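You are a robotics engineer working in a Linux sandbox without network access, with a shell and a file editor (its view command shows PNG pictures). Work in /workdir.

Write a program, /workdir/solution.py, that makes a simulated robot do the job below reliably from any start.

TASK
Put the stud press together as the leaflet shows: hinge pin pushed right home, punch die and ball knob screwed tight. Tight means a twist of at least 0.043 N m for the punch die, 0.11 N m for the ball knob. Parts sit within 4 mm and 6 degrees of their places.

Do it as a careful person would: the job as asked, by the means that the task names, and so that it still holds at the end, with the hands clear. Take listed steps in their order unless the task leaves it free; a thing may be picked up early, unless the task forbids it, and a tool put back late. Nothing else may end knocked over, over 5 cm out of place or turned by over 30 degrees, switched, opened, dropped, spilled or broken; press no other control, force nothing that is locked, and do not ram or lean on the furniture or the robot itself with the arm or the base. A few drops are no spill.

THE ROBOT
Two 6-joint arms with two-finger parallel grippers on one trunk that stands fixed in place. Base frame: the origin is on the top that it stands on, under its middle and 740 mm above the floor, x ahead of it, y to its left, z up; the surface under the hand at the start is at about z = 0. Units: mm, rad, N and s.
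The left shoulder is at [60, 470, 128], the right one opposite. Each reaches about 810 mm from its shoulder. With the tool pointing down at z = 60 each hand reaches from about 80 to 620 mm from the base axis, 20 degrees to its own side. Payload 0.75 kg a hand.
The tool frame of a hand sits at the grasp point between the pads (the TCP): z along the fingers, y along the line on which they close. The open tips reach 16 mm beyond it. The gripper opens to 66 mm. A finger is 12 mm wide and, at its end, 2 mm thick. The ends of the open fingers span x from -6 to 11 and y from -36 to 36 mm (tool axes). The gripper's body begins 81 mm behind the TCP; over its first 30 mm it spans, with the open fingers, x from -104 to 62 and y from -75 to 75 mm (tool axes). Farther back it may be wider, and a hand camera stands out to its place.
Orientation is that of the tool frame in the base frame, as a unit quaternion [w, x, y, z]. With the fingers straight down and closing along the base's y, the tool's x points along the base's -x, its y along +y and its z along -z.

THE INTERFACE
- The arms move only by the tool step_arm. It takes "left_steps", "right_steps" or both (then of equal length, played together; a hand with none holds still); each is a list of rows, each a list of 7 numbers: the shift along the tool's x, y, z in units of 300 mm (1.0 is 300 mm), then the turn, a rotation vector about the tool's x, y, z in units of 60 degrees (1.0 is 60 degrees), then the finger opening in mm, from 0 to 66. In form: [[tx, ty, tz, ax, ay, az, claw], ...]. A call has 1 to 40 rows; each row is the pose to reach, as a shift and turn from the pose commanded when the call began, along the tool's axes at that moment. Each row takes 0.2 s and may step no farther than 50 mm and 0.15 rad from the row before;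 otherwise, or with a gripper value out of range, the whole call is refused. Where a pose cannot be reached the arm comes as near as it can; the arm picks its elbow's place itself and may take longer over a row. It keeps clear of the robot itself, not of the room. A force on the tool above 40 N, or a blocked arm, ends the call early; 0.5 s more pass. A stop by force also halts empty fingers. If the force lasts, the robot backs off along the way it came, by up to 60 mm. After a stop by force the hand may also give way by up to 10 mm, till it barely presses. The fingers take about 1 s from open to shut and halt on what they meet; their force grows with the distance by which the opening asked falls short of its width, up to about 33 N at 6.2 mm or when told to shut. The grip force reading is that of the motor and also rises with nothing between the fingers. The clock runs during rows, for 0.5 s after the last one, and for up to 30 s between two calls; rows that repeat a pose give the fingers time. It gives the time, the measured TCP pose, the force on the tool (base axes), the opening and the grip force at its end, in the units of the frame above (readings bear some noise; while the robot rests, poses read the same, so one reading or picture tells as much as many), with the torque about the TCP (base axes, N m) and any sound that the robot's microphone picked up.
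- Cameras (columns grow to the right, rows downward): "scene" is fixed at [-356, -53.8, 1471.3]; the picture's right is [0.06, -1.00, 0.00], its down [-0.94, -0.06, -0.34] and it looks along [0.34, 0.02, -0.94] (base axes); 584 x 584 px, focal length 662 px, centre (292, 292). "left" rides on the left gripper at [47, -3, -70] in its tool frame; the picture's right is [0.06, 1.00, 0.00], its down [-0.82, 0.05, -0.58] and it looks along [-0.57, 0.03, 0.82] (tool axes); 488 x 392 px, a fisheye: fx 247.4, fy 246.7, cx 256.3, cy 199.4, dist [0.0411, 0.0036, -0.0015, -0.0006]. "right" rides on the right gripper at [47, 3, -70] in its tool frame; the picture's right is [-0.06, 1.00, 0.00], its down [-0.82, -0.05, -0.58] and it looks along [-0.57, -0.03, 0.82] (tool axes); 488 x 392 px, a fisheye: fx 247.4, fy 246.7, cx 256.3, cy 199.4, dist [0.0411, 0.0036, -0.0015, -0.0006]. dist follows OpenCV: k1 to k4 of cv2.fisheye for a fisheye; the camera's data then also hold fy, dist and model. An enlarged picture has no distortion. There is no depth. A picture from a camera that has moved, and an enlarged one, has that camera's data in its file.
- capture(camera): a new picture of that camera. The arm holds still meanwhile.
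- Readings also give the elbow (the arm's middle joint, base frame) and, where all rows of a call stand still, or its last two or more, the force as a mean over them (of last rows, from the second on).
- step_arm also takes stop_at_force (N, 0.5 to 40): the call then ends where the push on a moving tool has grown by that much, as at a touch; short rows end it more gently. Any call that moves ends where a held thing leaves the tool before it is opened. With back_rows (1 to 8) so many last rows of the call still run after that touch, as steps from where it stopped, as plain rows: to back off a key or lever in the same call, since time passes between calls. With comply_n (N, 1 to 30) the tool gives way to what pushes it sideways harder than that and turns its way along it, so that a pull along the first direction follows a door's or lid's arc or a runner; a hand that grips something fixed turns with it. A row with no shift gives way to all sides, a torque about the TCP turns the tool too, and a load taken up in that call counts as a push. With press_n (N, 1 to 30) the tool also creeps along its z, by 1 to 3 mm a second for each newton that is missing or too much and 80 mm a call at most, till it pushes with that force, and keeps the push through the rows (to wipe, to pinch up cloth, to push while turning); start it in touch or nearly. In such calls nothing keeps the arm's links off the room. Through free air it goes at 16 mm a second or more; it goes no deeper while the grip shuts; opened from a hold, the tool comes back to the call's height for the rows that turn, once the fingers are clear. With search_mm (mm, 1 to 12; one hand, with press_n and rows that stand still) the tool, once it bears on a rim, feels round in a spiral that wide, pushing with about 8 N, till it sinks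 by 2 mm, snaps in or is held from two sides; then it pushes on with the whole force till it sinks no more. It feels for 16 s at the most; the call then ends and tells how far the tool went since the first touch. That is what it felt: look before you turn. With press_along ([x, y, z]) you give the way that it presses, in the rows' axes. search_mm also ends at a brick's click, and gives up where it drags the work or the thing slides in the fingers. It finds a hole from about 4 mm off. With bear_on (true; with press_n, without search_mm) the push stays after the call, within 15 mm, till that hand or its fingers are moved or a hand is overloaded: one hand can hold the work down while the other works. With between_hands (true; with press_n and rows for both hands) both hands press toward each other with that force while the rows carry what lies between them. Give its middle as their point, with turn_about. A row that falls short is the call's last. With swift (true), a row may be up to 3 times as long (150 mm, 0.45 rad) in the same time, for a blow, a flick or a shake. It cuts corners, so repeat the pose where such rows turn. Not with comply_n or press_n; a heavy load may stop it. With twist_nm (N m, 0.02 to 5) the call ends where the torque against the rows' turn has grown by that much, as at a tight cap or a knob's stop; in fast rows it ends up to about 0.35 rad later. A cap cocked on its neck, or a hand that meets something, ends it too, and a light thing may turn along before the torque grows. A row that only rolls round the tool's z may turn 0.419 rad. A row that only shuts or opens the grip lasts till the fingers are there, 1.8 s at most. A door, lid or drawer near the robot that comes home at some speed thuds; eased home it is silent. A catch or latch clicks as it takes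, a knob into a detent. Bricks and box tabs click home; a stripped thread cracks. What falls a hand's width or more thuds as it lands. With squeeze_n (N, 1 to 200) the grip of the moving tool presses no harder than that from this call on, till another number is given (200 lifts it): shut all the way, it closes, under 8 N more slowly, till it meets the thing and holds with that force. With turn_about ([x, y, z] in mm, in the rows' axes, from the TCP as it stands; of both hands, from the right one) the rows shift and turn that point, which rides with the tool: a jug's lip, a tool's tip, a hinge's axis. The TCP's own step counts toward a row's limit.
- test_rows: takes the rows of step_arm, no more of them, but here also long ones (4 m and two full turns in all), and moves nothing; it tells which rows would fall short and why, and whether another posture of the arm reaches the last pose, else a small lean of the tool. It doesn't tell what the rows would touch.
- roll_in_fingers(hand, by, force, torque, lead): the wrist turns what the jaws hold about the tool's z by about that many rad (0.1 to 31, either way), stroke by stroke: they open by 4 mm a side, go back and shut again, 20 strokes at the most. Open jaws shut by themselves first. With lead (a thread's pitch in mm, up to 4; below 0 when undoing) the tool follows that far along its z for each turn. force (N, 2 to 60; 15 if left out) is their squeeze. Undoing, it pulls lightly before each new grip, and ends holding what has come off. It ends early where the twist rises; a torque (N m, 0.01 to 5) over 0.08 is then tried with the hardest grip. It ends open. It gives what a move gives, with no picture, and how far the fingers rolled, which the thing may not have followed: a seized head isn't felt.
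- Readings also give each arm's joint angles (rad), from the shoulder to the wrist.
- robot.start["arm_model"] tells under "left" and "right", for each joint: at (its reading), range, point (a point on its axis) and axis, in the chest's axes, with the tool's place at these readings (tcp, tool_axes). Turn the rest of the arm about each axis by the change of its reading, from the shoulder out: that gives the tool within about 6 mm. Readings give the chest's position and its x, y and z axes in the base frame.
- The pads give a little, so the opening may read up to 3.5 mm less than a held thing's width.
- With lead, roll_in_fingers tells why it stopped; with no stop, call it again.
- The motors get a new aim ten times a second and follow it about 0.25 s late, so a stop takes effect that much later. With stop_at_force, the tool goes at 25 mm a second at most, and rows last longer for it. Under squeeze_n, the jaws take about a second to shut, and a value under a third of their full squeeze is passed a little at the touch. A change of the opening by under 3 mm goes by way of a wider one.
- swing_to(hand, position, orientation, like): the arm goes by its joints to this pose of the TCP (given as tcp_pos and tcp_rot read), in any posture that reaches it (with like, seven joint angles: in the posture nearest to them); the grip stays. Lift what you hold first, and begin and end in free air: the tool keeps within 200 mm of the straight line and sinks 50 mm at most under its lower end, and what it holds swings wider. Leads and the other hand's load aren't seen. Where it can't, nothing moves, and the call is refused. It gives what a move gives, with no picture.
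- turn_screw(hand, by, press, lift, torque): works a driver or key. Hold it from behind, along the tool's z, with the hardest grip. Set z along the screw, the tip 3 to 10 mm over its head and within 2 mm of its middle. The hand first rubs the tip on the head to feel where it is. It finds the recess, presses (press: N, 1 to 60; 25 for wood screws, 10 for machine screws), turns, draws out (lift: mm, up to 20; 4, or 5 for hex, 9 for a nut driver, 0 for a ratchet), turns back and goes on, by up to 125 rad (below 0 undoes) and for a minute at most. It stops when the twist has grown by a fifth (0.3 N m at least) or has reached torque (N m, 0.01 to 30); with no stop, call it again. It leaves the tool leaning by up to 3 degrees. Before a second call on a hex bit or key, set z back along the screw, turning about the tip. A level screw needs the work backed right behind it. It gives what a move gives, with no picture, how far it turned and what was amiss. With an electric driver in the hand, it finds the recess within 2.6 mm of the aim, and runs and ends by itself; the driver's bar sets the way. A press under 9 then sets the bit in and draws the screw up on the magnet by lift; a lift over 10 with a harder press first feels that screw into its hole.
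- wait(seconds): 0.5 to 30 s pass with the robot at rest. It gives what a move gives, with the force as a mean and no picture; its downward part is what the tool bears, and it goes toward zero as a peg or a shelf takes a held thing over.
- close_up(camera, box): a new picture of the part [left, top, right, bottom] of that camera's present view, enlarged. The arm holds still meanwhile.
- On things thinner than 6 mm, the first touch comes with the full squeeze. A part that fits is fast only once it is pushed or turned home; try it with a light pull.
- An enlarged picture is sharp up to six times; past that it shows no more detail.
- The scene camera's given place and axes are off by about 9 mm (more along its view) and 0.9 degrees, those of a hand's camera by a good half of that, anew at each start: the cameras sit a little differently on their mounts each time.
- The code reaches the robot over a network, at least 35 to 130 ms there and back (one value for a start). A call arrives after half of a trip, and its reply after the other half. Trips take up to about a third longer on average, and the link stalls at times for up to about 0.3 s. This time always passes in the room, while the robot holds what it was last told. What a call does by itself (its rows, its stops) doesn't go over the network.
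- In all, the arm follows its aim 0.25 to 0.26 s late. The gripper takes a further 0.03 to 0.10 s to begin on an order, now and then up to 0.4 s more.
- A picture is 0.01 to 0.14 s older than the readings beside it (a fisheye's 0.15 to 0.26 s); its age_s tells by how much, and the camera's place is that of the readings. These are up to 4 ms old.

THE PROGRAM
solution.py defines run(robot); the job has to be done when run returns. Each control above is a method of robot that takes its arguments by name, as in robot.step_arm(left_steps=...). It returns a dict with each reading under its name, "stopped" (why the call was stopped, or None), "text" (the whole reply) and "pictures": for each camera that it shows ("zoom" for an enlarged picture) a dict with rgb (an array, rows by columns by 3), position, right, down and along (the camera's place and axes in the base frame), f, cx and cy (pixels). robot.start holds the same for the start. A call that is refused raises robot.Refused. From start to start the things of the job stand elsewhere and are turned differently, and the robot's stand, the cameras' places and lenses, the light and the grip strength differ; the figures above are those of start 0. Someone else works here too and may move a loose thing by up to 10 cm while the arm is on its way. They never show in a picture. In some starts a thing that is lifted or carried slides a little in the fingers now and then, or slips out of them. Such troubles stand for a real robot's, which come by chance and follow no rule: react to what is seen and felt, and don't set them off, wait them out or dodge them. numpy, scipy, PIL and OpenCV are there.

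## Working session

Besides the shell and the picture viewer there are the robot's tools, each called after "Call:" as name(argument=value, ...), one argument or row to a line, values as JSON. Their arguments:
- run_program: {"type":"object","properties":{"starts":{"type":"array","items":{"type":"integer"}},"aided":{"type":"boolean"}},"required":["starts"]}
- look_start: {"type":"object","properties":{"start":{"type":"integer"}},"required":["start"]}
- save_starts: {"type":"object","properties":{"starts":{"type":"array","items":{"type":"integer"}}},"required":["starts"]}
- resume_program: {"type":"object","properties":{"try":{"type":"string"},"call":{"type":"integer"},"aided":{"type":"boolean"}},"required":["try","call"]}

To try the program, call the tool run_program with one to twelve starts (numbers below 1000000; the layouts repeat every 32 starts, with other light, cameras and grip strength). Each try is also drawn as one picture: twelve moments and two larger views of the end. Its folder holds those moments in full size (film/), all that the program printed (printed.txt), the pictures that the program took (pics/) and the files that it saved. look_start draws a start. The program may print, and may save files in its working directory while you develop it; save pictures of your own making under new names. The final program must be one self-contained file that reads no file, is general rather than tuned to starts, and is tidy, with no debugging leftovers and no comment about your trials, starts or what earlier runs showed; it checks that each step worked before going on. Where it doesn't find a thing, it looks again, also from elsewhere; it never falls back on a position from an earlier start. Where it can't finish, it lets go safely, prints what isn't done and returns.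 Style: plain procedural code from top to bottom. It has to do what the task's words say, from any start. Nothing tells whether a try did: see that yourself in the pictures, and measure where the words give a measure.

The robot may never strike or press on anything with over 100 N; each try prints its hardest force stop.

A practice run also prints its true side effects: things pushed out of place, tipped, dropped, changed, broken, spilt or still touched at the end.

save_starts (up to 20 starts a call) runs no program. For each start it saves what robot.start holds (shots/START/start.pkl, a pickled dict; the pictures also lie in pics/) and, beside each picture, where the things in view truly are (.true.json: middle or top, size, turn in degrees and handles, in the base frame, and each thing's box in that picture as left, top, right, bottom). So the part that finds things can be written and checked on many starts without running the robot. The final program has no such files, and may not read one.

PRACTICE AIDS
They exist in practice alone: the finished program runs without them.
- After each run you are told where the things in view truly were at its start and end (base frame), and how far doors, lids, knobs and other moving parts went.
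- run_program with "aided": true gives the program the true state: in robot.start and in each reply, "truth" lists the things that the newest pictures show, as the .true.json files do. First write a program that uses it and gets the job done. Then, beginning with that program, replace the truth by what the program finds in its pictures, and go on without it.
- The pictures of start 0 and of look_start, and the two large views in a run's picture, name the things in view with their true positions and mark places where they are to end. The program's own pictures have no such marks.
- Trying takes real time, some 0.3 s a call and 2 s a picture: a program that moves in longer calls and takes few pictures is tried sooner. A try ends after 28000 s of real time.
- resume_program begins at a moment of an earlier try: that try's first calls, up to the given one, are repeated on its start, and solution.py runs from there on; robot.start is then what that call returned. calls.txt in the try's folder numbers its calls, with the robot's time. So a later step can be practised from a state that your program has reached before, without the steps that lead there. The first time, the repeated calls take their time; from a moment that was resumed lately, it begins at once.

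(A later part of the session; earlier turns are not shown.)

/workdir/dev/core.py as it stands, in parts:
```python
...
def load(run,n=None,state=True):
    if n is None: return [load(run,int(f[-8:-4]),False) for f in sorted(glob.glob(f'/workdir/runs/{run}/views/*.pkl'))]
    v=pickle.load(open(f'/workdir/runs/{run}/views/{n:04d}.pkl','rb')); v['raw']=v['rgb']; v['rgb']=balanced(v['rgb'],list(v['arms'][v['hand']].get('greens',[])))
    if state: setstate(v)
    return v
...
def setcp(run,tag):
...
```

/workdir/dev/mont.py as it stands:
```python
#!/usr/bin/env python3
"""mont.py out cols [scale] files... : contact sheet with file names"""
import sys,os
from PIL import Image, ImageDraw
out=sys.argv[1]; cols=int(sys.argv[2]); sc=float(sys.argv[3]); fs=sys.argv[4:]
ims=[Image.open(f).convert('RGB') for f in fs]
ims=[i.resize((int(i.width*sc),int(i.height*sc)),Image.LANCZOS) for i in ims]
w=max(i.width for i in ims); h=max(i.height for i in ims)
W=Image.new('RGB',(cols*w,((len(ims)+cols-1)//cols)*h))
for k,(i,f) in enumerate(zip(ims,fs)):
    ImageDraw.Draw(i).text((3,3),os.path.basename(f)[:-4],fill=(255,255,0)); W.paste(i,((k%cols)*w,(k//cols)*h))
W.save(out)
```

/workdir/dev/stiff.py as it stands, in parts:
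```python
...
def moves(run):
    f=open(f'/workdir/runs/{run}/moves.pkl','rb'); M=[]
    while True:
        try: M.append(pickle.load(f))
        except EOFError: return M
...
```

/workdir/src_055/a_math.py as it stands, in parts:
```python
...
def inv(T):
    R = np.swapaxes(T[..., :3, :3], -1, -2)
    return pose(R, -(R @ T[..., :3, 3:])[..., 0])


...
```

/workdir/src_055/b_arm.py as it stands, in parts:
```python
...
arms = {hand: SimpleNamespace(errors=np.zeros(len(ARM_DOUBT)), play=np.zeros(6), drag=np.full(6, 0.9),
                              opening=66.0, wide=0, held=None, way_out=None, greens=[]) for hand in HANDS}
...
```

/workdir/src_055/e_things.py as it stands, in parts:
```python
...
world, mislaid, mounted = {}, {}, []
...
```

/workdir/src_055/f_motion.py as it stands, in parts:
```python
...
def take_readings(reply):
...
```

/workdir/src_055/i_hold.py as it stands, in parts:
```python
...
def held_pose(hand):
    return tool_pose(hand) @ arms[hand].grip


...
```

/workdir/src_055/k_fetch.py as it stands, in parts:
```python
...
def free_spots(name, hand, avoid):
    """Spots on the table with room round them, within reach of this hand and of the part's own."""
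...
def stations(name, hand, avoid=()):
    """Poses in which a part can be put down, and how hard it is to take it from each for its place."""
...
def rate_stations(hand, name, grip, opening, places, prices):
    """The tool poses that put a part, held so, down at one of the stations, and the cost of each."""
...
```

```bash
cd /workdir && grep -n "CHECKPOINT ram" runs/056_start247/log.txt; awk '/CHECKPOINT ram/{f=1} f' runs/056_start247/log.txt | grep -v " fit \|anchors_for" | cut -c1-230 | head -190
```

```text
175:[226 489s] CHECKPOINT ram call 226 real 808 cpu 83
[226 489s] CHECKPOINT ram call 226 real 808 cpu 83
[226 489s] >> locate punch
[230 496s]  look_closely ['punch', True, [[102.4, 99.5, 14.7], 'z', [-0.0, 0.0, -1.0], '', 'TRUE [105.0, 98.0, 15.0] in frame [-161.3, 15.9, 15.0] yaw 20.0 tilt 0']]
[230 496s] >> fit_punch
[230 496s]  choose_grasp ['punch', inf, '']
[230 496s]  >> restage punch
[230 496s]   >> take left punch
[239 518s]   take [13.6, 22.3]
[240 520s]   >> put_down left
[244 526s]    gauge punch aside 1.1 gap -123.7 tilt 0.2 lag [-0.7 -0.2  0.7] fingers 13.4
[249 532s]    >> let_go left
[252 536s]   >> locate punch
[256 541s]    look_closely ['punch', True, [[193.9, -33.5, 201.2], 'z', [-0.0, 0.0, -1.0], 'aside 1.7 gap -116.0 tilt 0.0', 'TRUE [195.0, -35.0, 203.0] in frame [-1.6, -0.6, 203.0] yaw 53.0 tilt 0']]
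[256 541s]  choose_grasp ['punch', 12.29, [0.0, 29, 'tool z', [-0.8, -0.6, -0.2]]]
[256 541s]  >> take left punch
[263 557s]  take [13.2, 21.8]
[264 559s]  >> bring left 15 32
[270 573s]  gauge punch aside 3.9 gap 16.2 tilt 2.1 lag [-1.1 -0.2  0.6] fingers 13.2
[275 579s]  hover punch aside 0.8 gap 11.7 tilt 0.6 lag [-0.7 -0.5 -1. ] fingers 13.2
[277 579s]  gauge punch aside 0.6 gap 11.1 tilt 4.2 lag [-0.7 -0.5 -1. ] fingers 13.2
[281 585s]  hover punch aside 0.2 gap 13.4 tilt 0.1 lag [0.1 0.1 0.2] fingers 13.2
[283 585s]  gauge punch aside 1.2 gap 14.0 tilt 0.1 lag [0.1 0.1 0.2] fingers 13.2
[284 587s]  hover punch aside 0.3 gap 13.1 tilt 0.3 lag [-0.4 -0.1 -0.2] fingers 13.2
[292 603s]  hover punch aside 0.5 gap 3.7 tilt 0.5 lag [0.3 0.1 0.7] fingers 13.2
[293 603s]  ram_lift -0.2
[297 608s]  >> screw_home right 200 0.12 0 30
[298 610s]   roll ['right', -2.57, 'q5', -2.59, 'T', 0.08, 'gap', 40.0, 0.0, 'tcp', [0.4, -0.8, 189.2]]
[303 623s]   roll ['right', 5.31, 'q5', 2.69, 'T', -0.17, 'gap', 26.0, 22.2, 'tcp', [2.0, -0.2, 189.5]]
[306 628s]   roll ['right', -5.3, 'q5', -2.59, 'T', 0.08, 'gap', 40.0, 0.0, 'tcp', [1.2, 0.9, 192.7]]
[311 647s]   roll ['right', 5.3, 'q5', 2.69, 'T', -0.13, 'gap', 26.0, 21.4, 'tcp', [1.4, -1.1, 192.3]]
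[314 652s]   roll ['right', -5.3, 'q5', -2.59, 'T', 0.11, 'gap', 40.0, 0.1, 'tcp', [1.9, -1.7, 191.5]]
[319 668s]   roll ['right', 5.29, 'q5', 2.69, 'T', -0.1, 'gap', 26.0, 21.8, 'tcp', [-1.1, 0.9, 191.7]]
[322 674s]   roll ['right', -5.3, 'q5', -2.59, 'T', 0.09, 'gap', 40.0, 0.1, 'tcp', [-1.1, 1.1, 192.0]]
[326 693s]   roll ['right', 5.3, 'q5', 2.7, 'T', -0.25, 'gap', 26.0, 22.2, 'tcp', [0.3, -0.9, 191.0]]
[329 699s]   roll ['right', -5.3, 'q5', -2.59, 'T', 0.11, 'gap', 40.0, 0.1, 'tcp', [0.8, -1.6, 191.0]]
[334 710s]      > step_arm {'twist_nm': 0.12} stopped in row 14 (right hand): the torque grew by the amount asked; the commanded pose is now the measured one []
[334 710s]   roll ['right', 5.31, 'q5', -0.84, 'T', 0.2, 'gap', 26.0, 22.0, 'tcp', [1.7, -0.7, 190.6]]
[337 714s]   roll ['right', -1.76, 'q5', -2.6, 'T', 0.09, 'gap', 40.0, 0.0, 'tcp', [1.1, -0.7, 190.5]]
[342 720s]      > step_arm {'twist_nm': 0.12} stopped in row 4 (right hand): the torque grew by the amount asked; the commanded pose is now the measured one []
[342 720s]   roll ['right', 5.31, 'q5', -2.2, 'T', 0.31, 'gap', 26.0, 22.1, 'tcp', [0.6, 0.4, 189.8]]
[345 723s]   roll ['right', -0.39, 'q5', -2.59, 'T', 0.11, 'gap', 40.0, 0.0, 'tcp', [0.8, 0.4, 190.1]]
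[350 732s]      > step_arm {'twist_nm': 0.12} stopped in row 10 (right hand): the torque grew by the amount asked; the commanded pose is now the measured one []
[350 732s]   roll ['right', 5.29, 'q5', -1.49, 'T', 0.3, 'gap', 26.0, 21.8, 'tcp', [-1.4, -0.8, 190.0]]
[353 736s]   roll ['right', -1.1, 'q5', -2.59, 'T', 0.07, 'gap', 40.0, 0.0, 'tcp', [-1.9, -0.8, 190.1]]
[358 746s]      > step_arm {'twist_nm': 0.12} stopped in row 18 (right hand): the held thing left the tool; the commanded pose is now the measured one []
[358 746s]   roll ['right', 5.3, 'q5', -0.36, 'T', 0.11, 'gap', 0.0, 17.2, 'tcp', [17.7, 0.6, 190.4]]
[361 751s]   roll ['right', -2.24, 'q5', -2.58, 'T', 0.45, 'gap', 39.8, 0.1, 'tcp', [33.3, 15.8, 193.3]]
[363 756s]      > step_arm {} stopped in row 7 (right hand): the arm was blocked; the commanded pose is now the measured one []
[365 759s]   !!! SETBACK there is nothing to turn between the fingers whole>fit_punch>screw_home>_sb
[365 759s] >> clear_hands
[374 786s] search_frame [True, 0.75, [170.8, 4.0], -44.61]
[374 786s] >> locate punch
[378 792s]  inspect ['punch', True, [[204.7, -30.5, 85.2], 'z', [-0.01, 0.02, -1.0], 'aside 1.1 gap -0.0 tilt 1.1', 'TRUE [206.0, -32.0, 85.0] in frame [0.4, 0.0, 85.0] yaw 166.0 tilt 0']]
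[378 792s] >> fit_punch
[378 792s]  choose_grasp ['punch', 4.21, [0.0, 29, 'tool z', [-0.6, -0.8, -0.2]]]
[378 792s]  >> take left punch
[389 806s]  take [13.6, 22.2]
[398 816s]  >> screw_home right 200 0.12 0 30
[399 818s]   roll ['right', -2.63, 'q5', -2.58, 'T', 0.09, 'gap', 40.0, 0.0, 'tcp', [1.5, -0.1, 191.7]]
[402 838s]   roll ['right', 5.31, 'q5', 2.69, 'T', -0.17, 'gap', 26.0, 22.1, 'tcp', [-0.3, 0.4, 191.3]]
[405 844s]   roll ['right', -5.28, 'q5', -2.59, 'T', 0.1, 'gap', 40.0, 0.1, 'tcp', [0.2, -0.9, 190.1]]
[410 864s]   roll ['right', 5.3, 'q5', 2.69, 'T', -0.17, 'gap', 26.0, 21.8, 'tcp', [0.6, 0.7, 193.2]]
[413 870s]   roll ['right', -5.29, 'q5', -2.58, 'T', 0.09, 'gap', 40.0, 0.0, 'tcp', [0.3, 0.3, 192.2]]
[417 890s]   roll ['right', 5.31, 'q5', 2.7, 'T', -0.22, 'gap', 26.0, 22.2, 'tcp', [-0.2, 1.1, 193.1]]
[420 896s]   roll ['right', -5.3, 'q5', -2.59, 'T', 0.1, 'gap', 39.8, 0.1, 'tcp', [-0.7, 1.5, 193.7]]
[425 916s]   roll ['right', 5.31, 'q5', 2.69, 'T', -0.24, 'gap', 25.8, 22.1, 'tcp', [0.2, -0.5, 194.1]]
[428 922s]   roll ['right', -5.28, 'q5', -2.6, 'T', 0.11, 'gap', 39.8, 0.0, 'tcp', [0.4, -0.4, 194.4]]
[433 942s]   roll ['right', 5.3, 'q5', 2.68, 'T', -0.25, 'gap', 26.0, 21.5, 'tcp', [0.7, -0.7, 189.9]]
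[436 948s]   roll ['right', -5.28, 'q5', -2.59, 'T', 0.09, 'gap', 40.0, 0.0, 'tcp', [0.5, -0.1, 189.3]]
[441 968s]   roll ['right', 5.3, 'q5', 2.7, 'T', -0.21, 'gap', 26.0, 22.3, 'tcp', [0.6, -0.2, 193.7]]
[444 974s]   roll ['right', -5.3, 'q5', -2.58, 'T', 0.16, 'gap', 40.0, 0.1, 'tcp', [1.1, -1.8, 193.7]]
[449 993s]   roll ['right', 5.3, 'q5', 2.7, 'T', -0.23, 'gap', 25.8, 21.9, 'tcp', [0.2, 0.5, 193.4]]
[452 999s]   roll ['right', -5.3, 'q5', -2.58, 'T', 0.08, 'gap', 39.8, 0.1, 'tcp', [-0.5, 0.8, 193.8]]
[456 1018s]   roll ['right', 5.3, 'q5', 2.69, 'T', -0.25, 'gap', 26.0, 22.1, 'tcp', [-0.7, 1.0, 192.0]]
[459 1024s]   roll ['right', -5.29, 'q5', -2.58, 'T', 0.1, 'gap', 40.0, 0.2, 'tcp', [-1.0, 1.3, 192.5]]
[464 1044s]   roll ['right', 5.3, 'q5', 2.69, 'T', -0.18, 'gap', 26.0, 21.9, 'tcp', [0.0, 0.3, 190.2]]
[467 1050s]   roll ['right', -5.29, 'q5', -2.59, 'T', 0.09, 'gap', 40.0, 0.0, 'tcp', [-0.3, 1.0, 190.9]]
[472 1071s]   roll ['right', 5.3, 'q5', 2.68, 'T', -0.19, 'gap', 26.0, 21.9, 'tcp', [0.6, -0.6, 191.3]]
[475 1075s]  >> let_go left
[481 1086s]  search_frame [True, 0.8, [170.4, 4.2], -44.62]
[481 1086s]  >> locate punch
[485 1092s]   inspect ['punch', True, [[204.4, -30.1, 85.6], 'z', [-0.01, -0.0, -1.0], 'aside 0.6 gap -0.4 tilt 0.6', 'TRUE [206.0, -32.0, 85.0] in frame [0.4, 0.0, 85.0] yaw 35.0 tilt 0']]
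[485 1092s] CHECKPOINT punch call 485 real 1928 cpu 106
[485 1092s] >> locate lever
[490 1106s]  look_closely ['lever', True, [[189.8, -224.3, 24.1], 'z', [0.0, 0.0, 1.0], '', 'TRUE [189.0, -228.0, 23.0] in frame [126.9, -150.6, 23.0] yaw -74.0 tilt 90']]
[490 1106s] >> fit_lever
[490 1106s]  >> locate pin
[495 1121s]   look_closely ['pin', True, [[271.6, 293.0, 10.8], 'z', [-0.95, 0.11, 0.3], '', 'TRUE [276.0, 290.0, 11.0] in frame [-177.8, 277.2, 11.0] yaw -79.0 tilt 74']]
[495 1121s]  choose_grasp ['pin', 33.73, [17.5, 28.7, 'tool z', [-0.3, -0.0, -1.0]]]
[495 1121s]  choose_grasp ['lever', 1.36, [0.0, 36, 'tool z', [-0.0, -0.0, -1.0]]]
[496 1126s]  >> take right lever
[501 1133s]  take [18.6, 21.9]
[502 1135s]  >> slot_lever right
[502 1135s]   >> bring right 50
[510 1156s]   gauge lever aside 2.0 gap 25.4 tilt 2.6 lag [-0.  -0.5  2.8] fingers 18.6
[517 1164s]   roll ['right', -0.13, 'q5', 0.21, 'T', 0.1, 'gap', 18.6, 21.6, 'tcp', [41.9, -5.7, 233.5]]
[518 1167s]  slot_lever lever aside 0.1 gap 1.7 tilt 2.3 lag [-0.  -0.1 -1.3] fingers 18.6
[518 1167s]  >> take left pin
[527 1178s]  take [14.8, 22.1]
[529 1182s]     > step_arm {} stopped in row 1 (left hand): the held thing left the tool; the commanded pose is now the measured one []
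[529 1182s]  !!! SETBACK the pin slipped out of the left hand whole>fit_lever>watch_lever>go_and_see>go_to_best>drive>send>_sb
[529 1182s] >> clear_hands
[532 1189s]  >> put_down right
[536 1200s]   >> let_go right
[542 1209s] search_frame [False, '', '', '']
[544 1211s] search_frame [False, '', '', '']
[546 1214s] search_frame [True, 0.91, [170.7, 3.6], -44.91]
[546 1214s] >> locate lever
[551 1224s]  look_closely ['lever', True, [[187.0, -222.0, 23.9], 'z', [0.0, -0.0, 1.0], '', 'TRUE [186.0, -226.0, 23.0] in frame [123.4, -151.3, 23.0] yaw -74.0 tilt 90']]
[551 1224s] >> fit_lever
[551 1224s]  >> locate pin
[551 1224s]   >> seek left ['pin'] [299.2, 289.8, 0.0]
[558 1239s]    still_there ['die tray', True]
[558 1239s]    still_there ['lever tray', True]
[558 1239s]    still_there ['lever', True]
[558 1239s]    still_there ['knob', True]
[558 1239s]    spot ('pin', [(0.27, 0.65, [269.0, 292.0, 17.0]), (0.06, 0.5, [351.0, 235.0, 14.0])])
[562 1256s]    look_closely ['pin', True, [[268.4, 292.3, 12.8], 'z', [-0.91, 0.25, 0.34], '', 'TRUE [272.0, 289.0, 12.0] in frame [-180.0, 273.7, 12.0] yaw -84.0 tilt 72']]
[563 1259s]  choose_grasp ['pin', 29.81, [10.0, 28.7, 'tool z', [-0.1, -0.1, -1.0]]]
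[563 1259s]  choose_grasp ['lever', 1.51, [0.0, 36, 'tool z', [-0.0, 0.0, -1.0]]]
[563 1259s]  >> take right lever
[574 1273s]  take [18.6, 21.8]
[575 1275s]  >> slot_lever right
[575 1275s]   >> bring right 50
[584 1297s]   gauge lever aside 5.4 gap 23.5 tilt 2.2 lag [ 0.3 -0.4  0.8] fingers 18.4
[591 1305s]   roll ['right', -0.13, 'q5', 0.2, 'T', 0.3, 'gap', 18.6, 21.6, 'tcp', [46.8, -8.1, 240.2]]
[592 1306s]   roll ['right', 0.13, 'q5', 0.3, 'T', -0.17, 'gap', 18.6, 21.3, 'tcp', [46.8, -8.2, 239.0]]
[593 1306s]   gauge lever aside 1.3 gap 30.0 tilt 2.8 lag [-3.3  0.  -0.8] fingers 18.6
[598 1312s]   roll ['right', -0.13, 'q5', 0.2, 'T', 0.04, 'gap', 18.6, 22.2, 'tcp', [45.9, -8.5, 235.1]]
[599 1315s]  slot_lever lever aside 0.0 gap 2.4 tilt 2.5 lag [ 0.  -0.1 -2.3] fingers 18.6
[599 1315s]  >> take left pin
[607 1325s]  take [14.6, 22.0]
[610 1334s]  gauge lever aside 4.3 gap -1.3 tilt 3.9 lag [-1.1 -0.  -0.7] fingers 18.6
[614 1337s]  gauge lever aside 1.4 gap -0.8 tilt 2.2 lag [ 0.1 -0.3  0.5] fingers 18.4
[619 1342s]  >> bring left 55
[621 1354s]  >> thread_in left 38.6 [9] [[[161.1, 1.9, 198.3], [221.8, 62.8, 198.3]], 20]
[622 1354s]   gauge pin aside 5.2 gap 53.5 tilt 1.9 lag [-1.4 -0.4 -1.8] fingers 14.6
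[627 1360s]   hover pin aside 2.2 gap 41.5 tilt 0.2 lag [-0.8  0.7 -1.8] fingers 14.6
[628 1360s]   gauge pin aside 3.3 gap 41.7 tilt 3.1 lag [-0.8  0.7 -1.8] fingers 14.6
[633 1366s]   hover pin aside 3.3 gap 42.2 tilt 0.1 lag [-1.6  0.5 -2.8] fingers 14.6
[634 1366s]   gauge pin aside 3.8 gap 41.9 tilt 1.4 lag [-1.6  0.5 -2.8] fingers 14.6
[639 1371s]   hover pin aside 0.4 gap 43.2 tilt 1.3 lag [-0.6 -0.   0. ] fingers 14.6
[640 1373s]   probe [False, 'pin aside 3.3 gap 39.4 tilt 1.1 lag [-1.8 -9.8  1.5] fingers 14.6']
[642 1375s]   gauge pin aside 3.8 gap 42.0 tilt 0.8 lag [-0.7  0.  -0.7] fingers 14.6
[647 1380s]   hover pin aside 1.1 gap 41.8 tilt 0.1 lag [0.1 0.  0.4] fingers 14.6
[648 1380s]   gauge pin aside 4.3 gap 43.2 tilt 3.3 lag [0.1 0.  0.4] fingers 14.6
[653 1386s]   hover pin aside 1.3 gap 43.4 tilt 0.0 lag [-0.4  0.2 -0.5] fingers 14.6
[654 1386s]   gauge pin aside 4.7 gap 43.8 tilt 3.4 lag [-0.4  0.2 -0.5] fingers 14.6
[658 1391s]   hover pin aside 0.5 gap 42.4 tilt 0.4 lag [ 0.6 -0.  -0.5] fingers 14.6
[662 1395s]   hover pin aside 2.2 gap 42.9 tilt 0.3 lag [-0.1 -0.4  0.1] fingers 14.6
[663 1397s]   probe [False, 'pin aside 6.4 gap 39.3 tilt 1.3 lag [-2.6 -9.5  2.1] fingers 14.8']
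[665 1399s]   gauge pin aside 7.1 gap 42.5 tilt 3.0 lag [1.  0.1 0.3] fingers 14.6
[666 1401s]   hover pin aside 0.5 gap 42.9 tilt 0.2 lag [-0.2 -0.3  0.3] fingers 14.6
[667 1401s]   gauge pin aside 26.3 gap 29.2 tilt 21.6 lag [-0.2 -0.3  0.3] fingers 14.6
[668 1405s]   hover pin aside 0.4 gap 42.9 tilt 0.0 lag [-0.4 -0.3 -0.1] fingers 14.6
[669 1405s]   gauge pin aside 16.2 gap 41.4 tilt 14.8 lag [-0.4 -0.3 -0.1] fingers 14.6
[674 1412s]   hover pin aside 0.9 gap 43.6 tilt 0.2 lag [ 0.4 -0.4  0.4] fingers 14.6
[679 1417s]   hover pin aside 2.8 gap 42.2 tilt 0.2 lag [-0.5 -0.  -1. ] fingers 14.6
[680 1419s]   probe [True, 'pin aside 2.9 gap 30.4 tilt 0.3 lag [ 0.8 -0.8  3.4] fingers 14.6']
[680 1419s]  thread_in pin aside 2.9 gap 30.4 tilt 0.3 lag [ 0.8 -0.8  3.4] fingers 14.6
[681 1426s]  work_pin_in pin aside 8.4 gap 17.2 tilt 1.8 lag [ 1.2 -0.   1.4] fingers 14.6
[682 1433s]  work_pin_in pin aside 8.4 gap 3.6 tilt 1.6 lag [1.  0.4 0.7] fingers 14.6
[682 1433s]  >> let_go left
[684 1435s]      > step_arm {} None ['heard: thud']
[685 1437s]  >> let_go right
[688 1441s]      > step_arm {} None ['heard: thud']
[688 1441s]  >> locate lever
[693 1457s]   inspect ['lever', False, [[236.3, -61.4, 232.1], 'z', [-0.71, -0.71, 0.0], 'aside 4.5 gap 3.3 tilt 1.4', 'TRUE [238.0, -139.0, 18.0] in frame [98.6, -53.0, 18.0] yaw -53.0 tilt 94']]
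[697 1468s]   inspect ['lever', False, [[236.3, -61.4, 232.1], 'z', [-0.71, -0.71, 0.0], 'aside 4.5 gap 3.3 tilt 1.4', 'TRUE [238.0, -139.0, 18.0] in frame [98.6, -53.0, 18.0] yaw -53.0 tilt 94']]
[701 1479s]   look_closely ['lever', False, [[236.3, -61.4, 232.1], 'z', [-0.71, -0.71, 0.0], 'aside 4.5 gap 3.3 tilt 1.4', 'TRUE [238.0, -139.0, 18.0] in frame [98.6, -53.0, 18.0] yaw -53.0 tilt 94']]
[705 1488s]   look_closely ['lever', False, [[236.3, -61.4, 232.1], 'z', [-0.71, -0.71, 0.0], 'aside 4.5 gap 3.3 tilt 1.4', 'TRUE [238.0, -139.0, 18.0] in frame [98.6, -53.0, 18.0] yaw -53.0 tilt 94']]
[705 1488s]   >> seek left ['lever'] [170.3, 4.7, 0.0]
[712 1512s]    still_there ['die tray', True]
[712 1512s]    still_there ['lever tray', False]
[712 1512s]    still_there ['pin', True]
[712 1512s]    still_there ['knob', True]
[712 1512s]    spot ('lever tray', [(0.34, 0.58, [186.0, -227.0, 8.0])])
[714 1520s]    spot ('lever tray', [(0.34, 0.58, [186.0, -227.0, 8.0])])
[716 1527s]    spot ('lever tray', [(0.37, 0.57, [186.0, -228.0, 8.0])])
[718 1536s]    spot ('lever tray', [(0.37, 0.57, [186.0, -228.0, 8.0])])
[720 1547s]    still_there ['die tray', True]
[720 1547s]    still_there ['pin', True]
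[720 1547s]    still_there ['knob', True]
[720 1547s]    spot ('lever tray', [(0.41, 0.51, [186.0, -226.0, 8.0])])
[723 1560s]    spot ('lever tray', [(0.44, 0.58, [186.0, -230.0, 8.0])])
[725 1571s]    spot ('lever tray', [(0.54, 0.74, [186.0, -230.0, 9.0])])
[725 1571s]    spot ('lever', [(0.4, 0.79, [239.0, -134.0, 19.0]), (0.3, 0.43, [207.0, -102.0, 24.0])])
[729 1608s]    look_closely ['lever', True, [[239.6, -134.9, 18.9], 'z', [-0.05, 0.06, -1.0], '', 'TRUE [238.0, -139.0, 18.0] in frame [98.6, -53.0, 18.0] yaw -53.0 tilt 94']]
[730 1613s]  >> locate lever
[734 1620s]   look_closely ['lever', True, [[239.5, -134.8, 19.2], 'z', [-0.05, 0.06, -1.0], '', 'TRUE [238.0, -139.0, 18.0] in frame [98.6, -53.0, 18.0] yaw -53.0 tilt 94']]
```

```bash
cd /workdir && awk '/^\[734 /{f=1} f' runs/056_start247/log.txt | grep -v " fit \|anchors_for\|still_there" | cut -c1-230 | head -90; cd runs/056_start247/fits; ls | grep pin | tr '\n' ' '; cd /workdir; python3 dev/mont.py /tmp/m.png 4 0.75 $(ls runs/056_start247/fits/06{22,28,34,42,48,54,65,67,69}_pin.jpg runs/056_start247/fits/049[35]_pin.jpg runs/056_start247/fits/052*_pin.jpg)
```

```text
[734 1620s]   look_closely ['lever', True, [[239.5, -134.8, 19.2], 'z', [-0.05, 0.06, -1.0], '', 'TRUE [238.0, -139.0, 18.0] in frame [98.6, -53.0, 18.0] yaw -53.0 tilt 94']]
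[734 1620s]  !!! SETBACK the lever does not sit right whole>fit_lever>confirm>_sb
[734 1620s] >> clear_hands
[739 1631s] search_frame [True, 0.78, [171.0, 4.0], -44.75]
[739 1631s] >> locate lever
[744 1641s]  look_closely ['lever', True, [[238.5, -134.5, 19.1], 'z', [-0.04, 0.06, -1.0], '', 'TRUE [238.0, -139.0, 18.0] in frame [98.6, -53.0, 18.0] yaw -53.0 tilt 94']]
[744 1641s] >> fit_lever
[744 1641s]  >> locate pin
[749 1657s]   inspect ['pin', False, [[168.5, 18.9, 199.4], 'z', [0.72, 0.69, -0.01], 'aside 7.6 gap 3.3 tilt 1.8', 'TRUE [343.0, 58.0, 7.0] in frame [33.6, 160.5, 7.0] yaw 121.0 tilt 84']]
[753 1671s]   inspect ['pin', False, [[168.5, 18.9, 199.4], 'z', [0.72, 0.69, -0.01], 'aside 7.6 gap 3.3 tilt 1.8', 'TRUE [343.0, 58.0, 7.0] in frame [33.6, 160.5, 7.0] yaw 121.0 tilt 84']]
[757 1680s]   look_closely ['pin', False, [[168.5, 18.9, 199.4], 'z', [0.72, 0.69, -0.01], 'aside 7.6 gap 3.3 tilt 1.8', 'TRUE [343.0, 58.0, 7.0] in frame [33.6, 160.5, 7.0] yaw 121.0 tilt 84']]
[761 1686s]   look_closely ['pin', False, [[168.5, 18.9, 199.4], 'z', [0.72, 0.69, -0.01], 'aside 7.6 gap 3.3 tilt 1.8', 'TRUE [343.0, 58.0, 7.0] in frame [33.6, 160.5, 7.0] yaw 121.0 tilt 84']]
[761 1686s]   >> seek right ['pin'] [147.7, -1.0, 0.0]
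[768 1709s]    spot ('pin', [(0.07, 0.46, [353.0, 102.0, 6.0]), (0.06, 0.36, [22.0, -45.0, 60.0])])
[770 1721s]    spot ('pin', [(0.13, 0.73, [341.0, 63.0, 7.0]), (0.07, 0.46, [353.0, 102.0, 6.0])])
[775 1742s]    look_closely ['pin', True, [[341.3, 62.4, 8.7], 'z', [0.28, 0.95, 0.12], '', 'TRUE [343.0, 58.0, 7.0] in frame [33.6, 160.5, 7.0] yaw 121.0 tilt 84']]
[776 1749s]  choose_grasp ['pin', inf, '']
[776 1749s]  >> restage pin
[776 1749s]   >> take left pin
[786 1768s]   take [17.0, 22.1]
[787 1770s]   >> put_down left
[790 1780s]    >> let_go left
[793 1784s]   >> locate pin
[797 1789s]    look_closely ['pin', True, [[391.4, 393.5, 7.1], 'z', [-0.99, -0.01, 0.14], '', 'TRUE [396.0, 390.0, 7.0] in frame [-163.7, 432.7, 7.0] yaw -97.0 tilt 84']]
[797 1789s]  choose_grasp ['pin', 24.62, [10.0, 28.7, 'tool z', [0.0, 0.0, -1.0]]]
[797 1789s]  choose_grasp ['lever', 0.39, [0.0, 36, 'tool z', [-0.0, 0.1, -1.0]]]
[798 1796s]  >> take right lever
[811 1812s]  take [19.2, 22.6]
[819 1830s]  >> let_go right
[827 1849s]  >> take right lever
[834 1858s]  take [18.6, 21.8]
[834 1858s]  >> let_go left
[838 1869s]  >> slot_lever right
[838 1869s]   >> bring right 50
[846 1887s]   gauge lever aside 3.4 gap 24.0 tilt 2.0 lag [-0.3  0.8  2.8] fingers 18.4
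[848 1891s]   roll ['right', -0.13, 'q5', 0.21, 'T', 0.08, 'gap', 18.4, 21.5, 'tcp', [46.3, -4.9, 240.0]]
[849 1893s]  slot_lever lever aside 1.1 gap 2.0 tilt 2.4 lag [ 0.7  0.3 -1.7] fingers 18.4
[849 1893s]  >> take left pin
[854 1901s]  take [14.8, 21.9]
[856 1906s]     > step_arm {} stopped in row 9 (left hand): the held thing left the tool; the commanded pose is now the measured one []
[856 1906s]  !!! SETBACK the pin slipped out of the left hand whole>fit_lever>watch_lever>go_and_see>go_to_best>drive>send>_sb
[856 1906s] >> clear_hands
[859 1914s]  >> put_down right
[859 1914s]   !!! SETBACK the right arm has no free way whole>clear_hands>put_down>go_to_best>_sb
[859 1914s] >> clear_hands
[860 1915s]  >> put_down right
[860 1915s]   !!! SETBACK the right arm has no free way whole>clear_hands>put_down>go_to_best>_sb
[860 1915s] >> clear_hands
[861 1916s]  >> put_down right
[861 1916s]   !!! SETBACK the right arm has no free way whole>clear_hands>put_down>go_to_best>_sb
[861 1916s] >> clear_hands
[862 1918s]  >> put_down right
[862 1918s]   !!! SETBACK the right arm has no free way whole>clear_hands>put_down>go_to_best>_sb
[862 1918s] >> clear_hands
[863 1919s]  >> put_down right
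[863 1919s]   !!! SETBACK the right arm has no free way whole>clear_hands>put_down>go_to_best>_sb
[863 1919s] >> clear_hands
[864 1921s]  >> put_down right
[864 1921s]   !!! SETBACK the right arm has no free way whole>clear_hands>put_down>go_to_best>_sb
[864 1921s] >> clear_hands
[865 1922s]  >> put_down right
[865 1922s]   !!! SETBACK the right arm has no free way whole>clear_hands>put_down>go_to_best>_sb
[865 1922s] >> clear_hands
[866 1924s]  >> put_down right
[866 1924s]   !!! SETBACK the right arm has no free way whole>clear_hands>put_down>go_to_best>_sb
[866 1924s] ABORT too many setbacks
[866 1924s] END ['cup', 'spring', 'ram', 'punch'] real 2990 cpu 276
[867 1924s]     cup TRUE [205.0, -32.0, 35.0] in frame [-0.4, -0.7, 35.0] yaw 113.0 tilt 0
[867 1924s]     spring TRUE [205.0, -32.0, 165.0] in frame [-0.4, -0.7, 165.0] yaw -18.0 tilt 0
[867 1924s]     ram TRUE [205.0, -32.0, 140.0] in frame [-0.4, -0.7, 140.0] yaw -85.0 tilt 0
[867 1924s]     punch TRUE [205.0, -32.0, 85.0] in frame [-0.4, -0.7, 85.0] yaw 34.0 tilt 0
[867 1924s]     lever TRUE [233.0, -59.0, 281.0] in frame [38.5, 0.0, 281.0] yaw 45.0 tilt 61
[867 1924s]     pin TRUE [277.0, 344.0, 7.0] in frame [-215.3, 316.1, 7.0] yaw 79.0 tilt 84
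[867 1924s]     knob TRUE [-9.0, -176.0, 16.0] in frame [-49.8, -253.9, 16.0] yaw 129.0 tilt 0
0037_pin.jpg 0039_pin.jpg 0041_pin.jpg 0493_pin.jpg 0495_pin.jpg 0520_pin.jpg 0556_pin.jpg 0560_pin.jpg 0562_pin.jpg 0601_pin.jpg 0622_pin.jpg 0628_pin.jpg 0634_pin.jpg 0642_pin.jpg 0648_pin.jpg 0654_pin.jpg 0665_pin.jpg 0667_pin.jpg 0669_pin.jpg 0747_pin.jpg 0749_pin.jpg 0751_pin.jpg 0753_pin.jpg 0755_pin.jpg 0757_pin.jpg 0759_pin.jpg 0761_pin.jpg 0764_pin.jpg 0766_pin.jpg 0770_pin.jpg 0773_pin.jpg 0775_pin.jpg 0779_pin.jpg 0795_pin.jpg 0797_pin.jpg 0851_pin.jpg 
```

View /tmp/m.png

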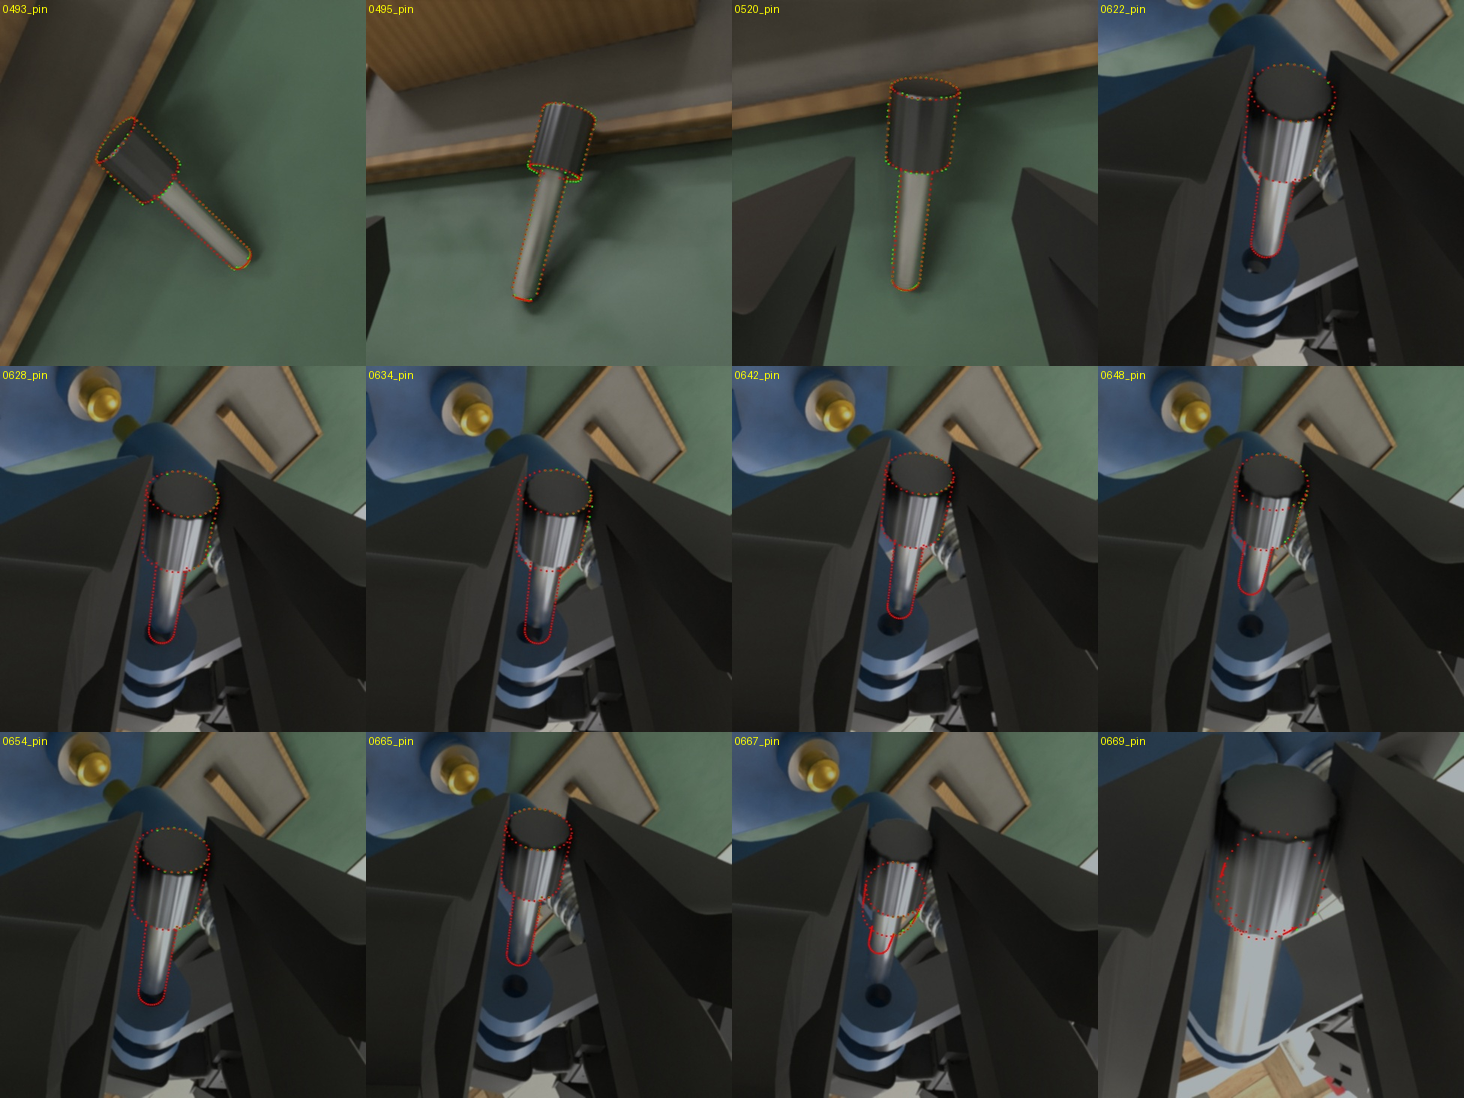

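```bash
cd /workdir && cat > /tmp/pd.py <<'E'
exec(open('/workdir/dev/core.py').read())
run='056_start247'
ns=sorted(int(f[-8:-4]) for f in glob.glob(f'/workdir/runs/{run}/views/*.pkl')); print(ns[-5:])
setcp(run,'punch'); print('lever in tray',(inv(world['lever tray'])@world['lever']).round(2))
v=load(run,ns[-1])
f=open(f'/workdir/runs/{run}/moves.pkl','rb')
while 1:
    try: n,k,kw,r=pickle.load(f)
    except EOFError: break
take_readings(r); world.pop('pin',None)
print(list(world),arms['right'].held,held_pose('right').round(2),arms['right'].origin.round(2))
print(free_spots('lever','right',()))
places,prices=stations('lever','right'); print(len(places),prices)
if len(places):
    tools,cost=rate_stations('right','lever',arms['right'].grip,36,places,prices); print(cost)
    print([ (round(T[2,2]),) for T in places[np.argsort(prices)[:14]]])
E
python3 /tmp/pd.py; grep " fit pin \[06[0-9][0-9]\]\| fit pin \[6[0-9][0-9]\]" runs/056_start247/log.txt | cut -c1-120; grep -h work_pin_in runs/05[346]_*/log.txt | awk '{print $6}' | sort -n | uniq -c | tr '\n' ' '
```

```text
[802, 830, 844, 846, 851]
lever in tray [[ -1.    -0.    -0.   104.74]
 [  0.    -1.     0.    24.65]
 [ -0.     0.     1.    24.2 ]
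 [  0.     0.     0.     1.  ]]
['leaflet', 'die tray', 'knob', 'cup', 'spring', 'ram', 'punch', 'lever tray', 'frame'] lever [[  0.71   0.01  -0.71 166.22]
 [ -0.71  -0.02  -0.71  10.7 ]
 [ -0.02   1.    -0.   251.1 ]
 [  0.     0.     0.     1.  ]] [[  0.88  -0.48  -0.04 171.08]
 [ -0.47  -0.88   0.05 -62.58]
 [ -0.06  -0.03  -1.    26.12]
 [  0.     0.     0.     1.  ]]
(array([[375., 395.,   0.]]), array([65.3]))
16 [109.59 109.59 109.59 109.59 109.59 109.59 109.59 109.59 109.59 109.59 109.59 109.59 109.59 109.59 109.59 109.59]
[inf inf inf inf inf inf inf inf inf inf inf inf inf inf inf inf]
[(1,), (1,), (1,), (1,), (1,), (1,), (1,), (1,), (-1,), (-1,), (-1,), (-1,), (-1,), (-1,)]
[601 1318s]        fit pin [601] 0.71 moved [-3.0, 2.3, -0.6, 0.0, -0.0, 1.0]
[622 1354s]        fit pin [622] 0.82 moved [-3.2, 0.5, 3.4, -1.2, 1.2, -1.0]
[628 1360s]        fit pin [628] 0.84 moved [-3.9, 1.2, 4.6, -3.2, 3.2, -2.6]
[634 1366s]        fit pin [634] 0.74 moved [-5.1, 1.5, 5.4, -3.9, 3.9, -3.3]
[634 1366s]        fit pin [634] 0.81 moved [-4.7, 3.1, 6.8, -4.0, 4.2, -2.3]
[642 1375s]        fit pin [642] 0.87 moved [-5.9, -0.2, 6.3, -4.1, 4.0, -3.3]
[648 1380s]        fit pin [648] 0.69 moved [-3.5, -0.5, 3.9, -2.0, 2.0, -1.7]
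[648 1380s]        fit pin [648] 0.75 moved [0.4, 1.0, -0.5, 4.1, -4.1, 3.4]
[654 1386s]        fit pin [654] 0.81 moved [-4.6, 1.5, 6.8, -4.1, 4.1, -3.4]
[665 1399s]        fit pin [665] 0.73 moved [-4.6, -0.8, 6.6, -3.1, 3.0, -2.5]
[665 1399s]        fit pin [665] 0.71 moved [-4.6, -0.8, 6.6, -3.0, 3.0, -2.5]
[667 1401s]        fit pin [667] 0.58 moved [-3.0, 1.2, 4.0, -2.1, 2.1, -1.9]
[667 1401s]        fit pin [667] 0.72 moved [-3.8, -20.5, -14.6, 9.8, -9.8, 8.7]
[669 1405s]        fit pin [669] 0.76 moved [4.4, -6.4, -14.1, 9.0, -9.1, 7.4]
      1 0.1       2 0.2       4 0.4       1 0.5       2 0.6       5 0.7       1 0.8       2 0.9       3 1.0       2 1.3       1 1.4       3 1.5       1 1.6       3 1.7       1 1.8       1 1.9       1 2.0       2 2.1       1 2.2       1 2.4       3 2.5       3 2.6       2 2.7       4 2.9       3 3.0       2 3.1       1 3.2       4 3.3       4 3.4       3 3.6       4 3.7       4 3.8       4 3.9       1 4.0       6 4.1       1 4.3       3 4.4       2 4.5       1 4.6       3 4.7       1 4.9       2 5.0       1 5.1       1 5.3       1 5.7       2 8.4 
```

```bash
cd /workdir && awk '/^\[37[0-9] /{f=1} /^\[43[0-9] /{f=0} f' runs/056_start30/log.txt | grep -v " fit \|anchors_for" | cut -c1-230 | head -50; python3 - <<'E'
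import pickle,glob
for run,key in (('056_start30','lever tray'),('056_start224','leaflet'),('056_start234','leaflet'),('056_start247','lever tray')):
    last=None
    for f in sorted(glob.glob(f'/workdir/runs/{run}/views/*.pkl')):
        t=pickle.load(open(f,'rb'))['truth'].get(key)
        if t and (t['centre'],t['yaw'])!=last: last=(t['centre'],t['yaw']); print(run,key,f[-8:-4],last)
E
```

```text
[379 845s]  take [18.6, 32.6]
[380 847s]  >> slot_lever right
[380 847s]   >> bring right 50
[381 850s]       > step_arm {} stopped in row 13 (right hand): the held thing left the tool; the commanded pose is now the measured one []
[381 850s]    !!! SETBACK the lever slipped out of the right hand whole>fit_lever>slot_lever>bring>go_to_best>drive>send>_sb
[381 850s] >> clear_hands
[386 858s] search_frame [True, 0.85, [195.5, 5.4], -49.94]
[386 858s] >> locate lever
[386 858s]  >> seek right ['lever'] [322.7, -162.7, 0.0]
[393 874s]   still_there ['die tray', True]
[393 874s]   still_there ['lever tray', True]
[393 874s]   still_there ['pin', True]
[393 874s]   still_there ['knob', True]
[393 874s]   spot ('lever', [(0.32, 0.79, [236.0, -249.0, 23.0]), (0.2, 0.38, [273.0, -237.0, 9.0])])
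[397 904s]   look_closely ['lever', True, [[236.0, -249.0, 22.8], 'z', [0.13, -0.03, 0.99], '', 'TRUE [233.0, -251.0, 22.0] in frame [174.1, -135.0, 22.0] yaw 166.0 tilt 85']]
[398 908s] >> fit_lever
[398 908s]  >> locate pin
[402 914s]   look_closely ['pin', True, [[389.7, 393.0, 6.1], 'z', [-0.7, 0.71, 0.11], '', 'TRUE [392.0, 390.0, 7.0] in frame [-214.7, 398.8, 7.0] yaw -135.0 tilt 84']]
[402 914s]  choose_grasp ['pin', 31.57, [17.5, 28.7, 'tool z', [-0.0, 0.1, -1.0]]]
[402 914s]  choose_grasp ['lever', 8.07, [0.0, 36, 'tool z', [-0.1, 0.0, -1.0]]]
[403 918s]  >> take right lever
[411 928s]  take [18.6, 33.6]
[412 930s]  >> slot_lever right
[412 930s]   >> bring right 50
[419 947s]   gauge lever aside 4.5 gap 26.0 tilt 3.3 lag [0.3 0.8 2. ] fingers 18.6
[426 956s]   roll ['right', -0.13, 'q5', 0.28, 'T', 0.35, 'gap', 18.6, 33.2, 'tcp', [39.9, -3.3, 241.2]]
[427 957s]   roll ['right', 0.13, 'q5', 0.4, 'T', -0.11, 'gap', 18.6, 32.8, 'tcp', [39.8, -3.2, 240.3]]
[428 957s]   gauge lever aside 3.7 gap 33.5 tilt 2.3 lag [ 0.6 -1.4 -7. ] fingers 18.6
056_start30 lever tray 0000 ([146.0, -249.0, 9.0], -104.0)
056_start30 lever tray 0417 ([143.0, -219.0, 9.0], -122.0)
056_start224 leaflet 0000 ([403.0, 102.0, 133.0], -90.0)
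056_start224 leaflet 0461 ([406.0, 102.0, 133.0], -89.0)
056_start234 leaflet 0000 ([447.0, 7.0, 133.0], -89.0)
056_start234 leaflet 0394 ([450.0, 7.0, 133.0], -90.0)
056_start247 lever tray 0000 ([178.0, -221.0, 9.0], -92.0)
056_start247 lever tray 0691 ([189.0, -233.0, 9.0], -99.0)
```

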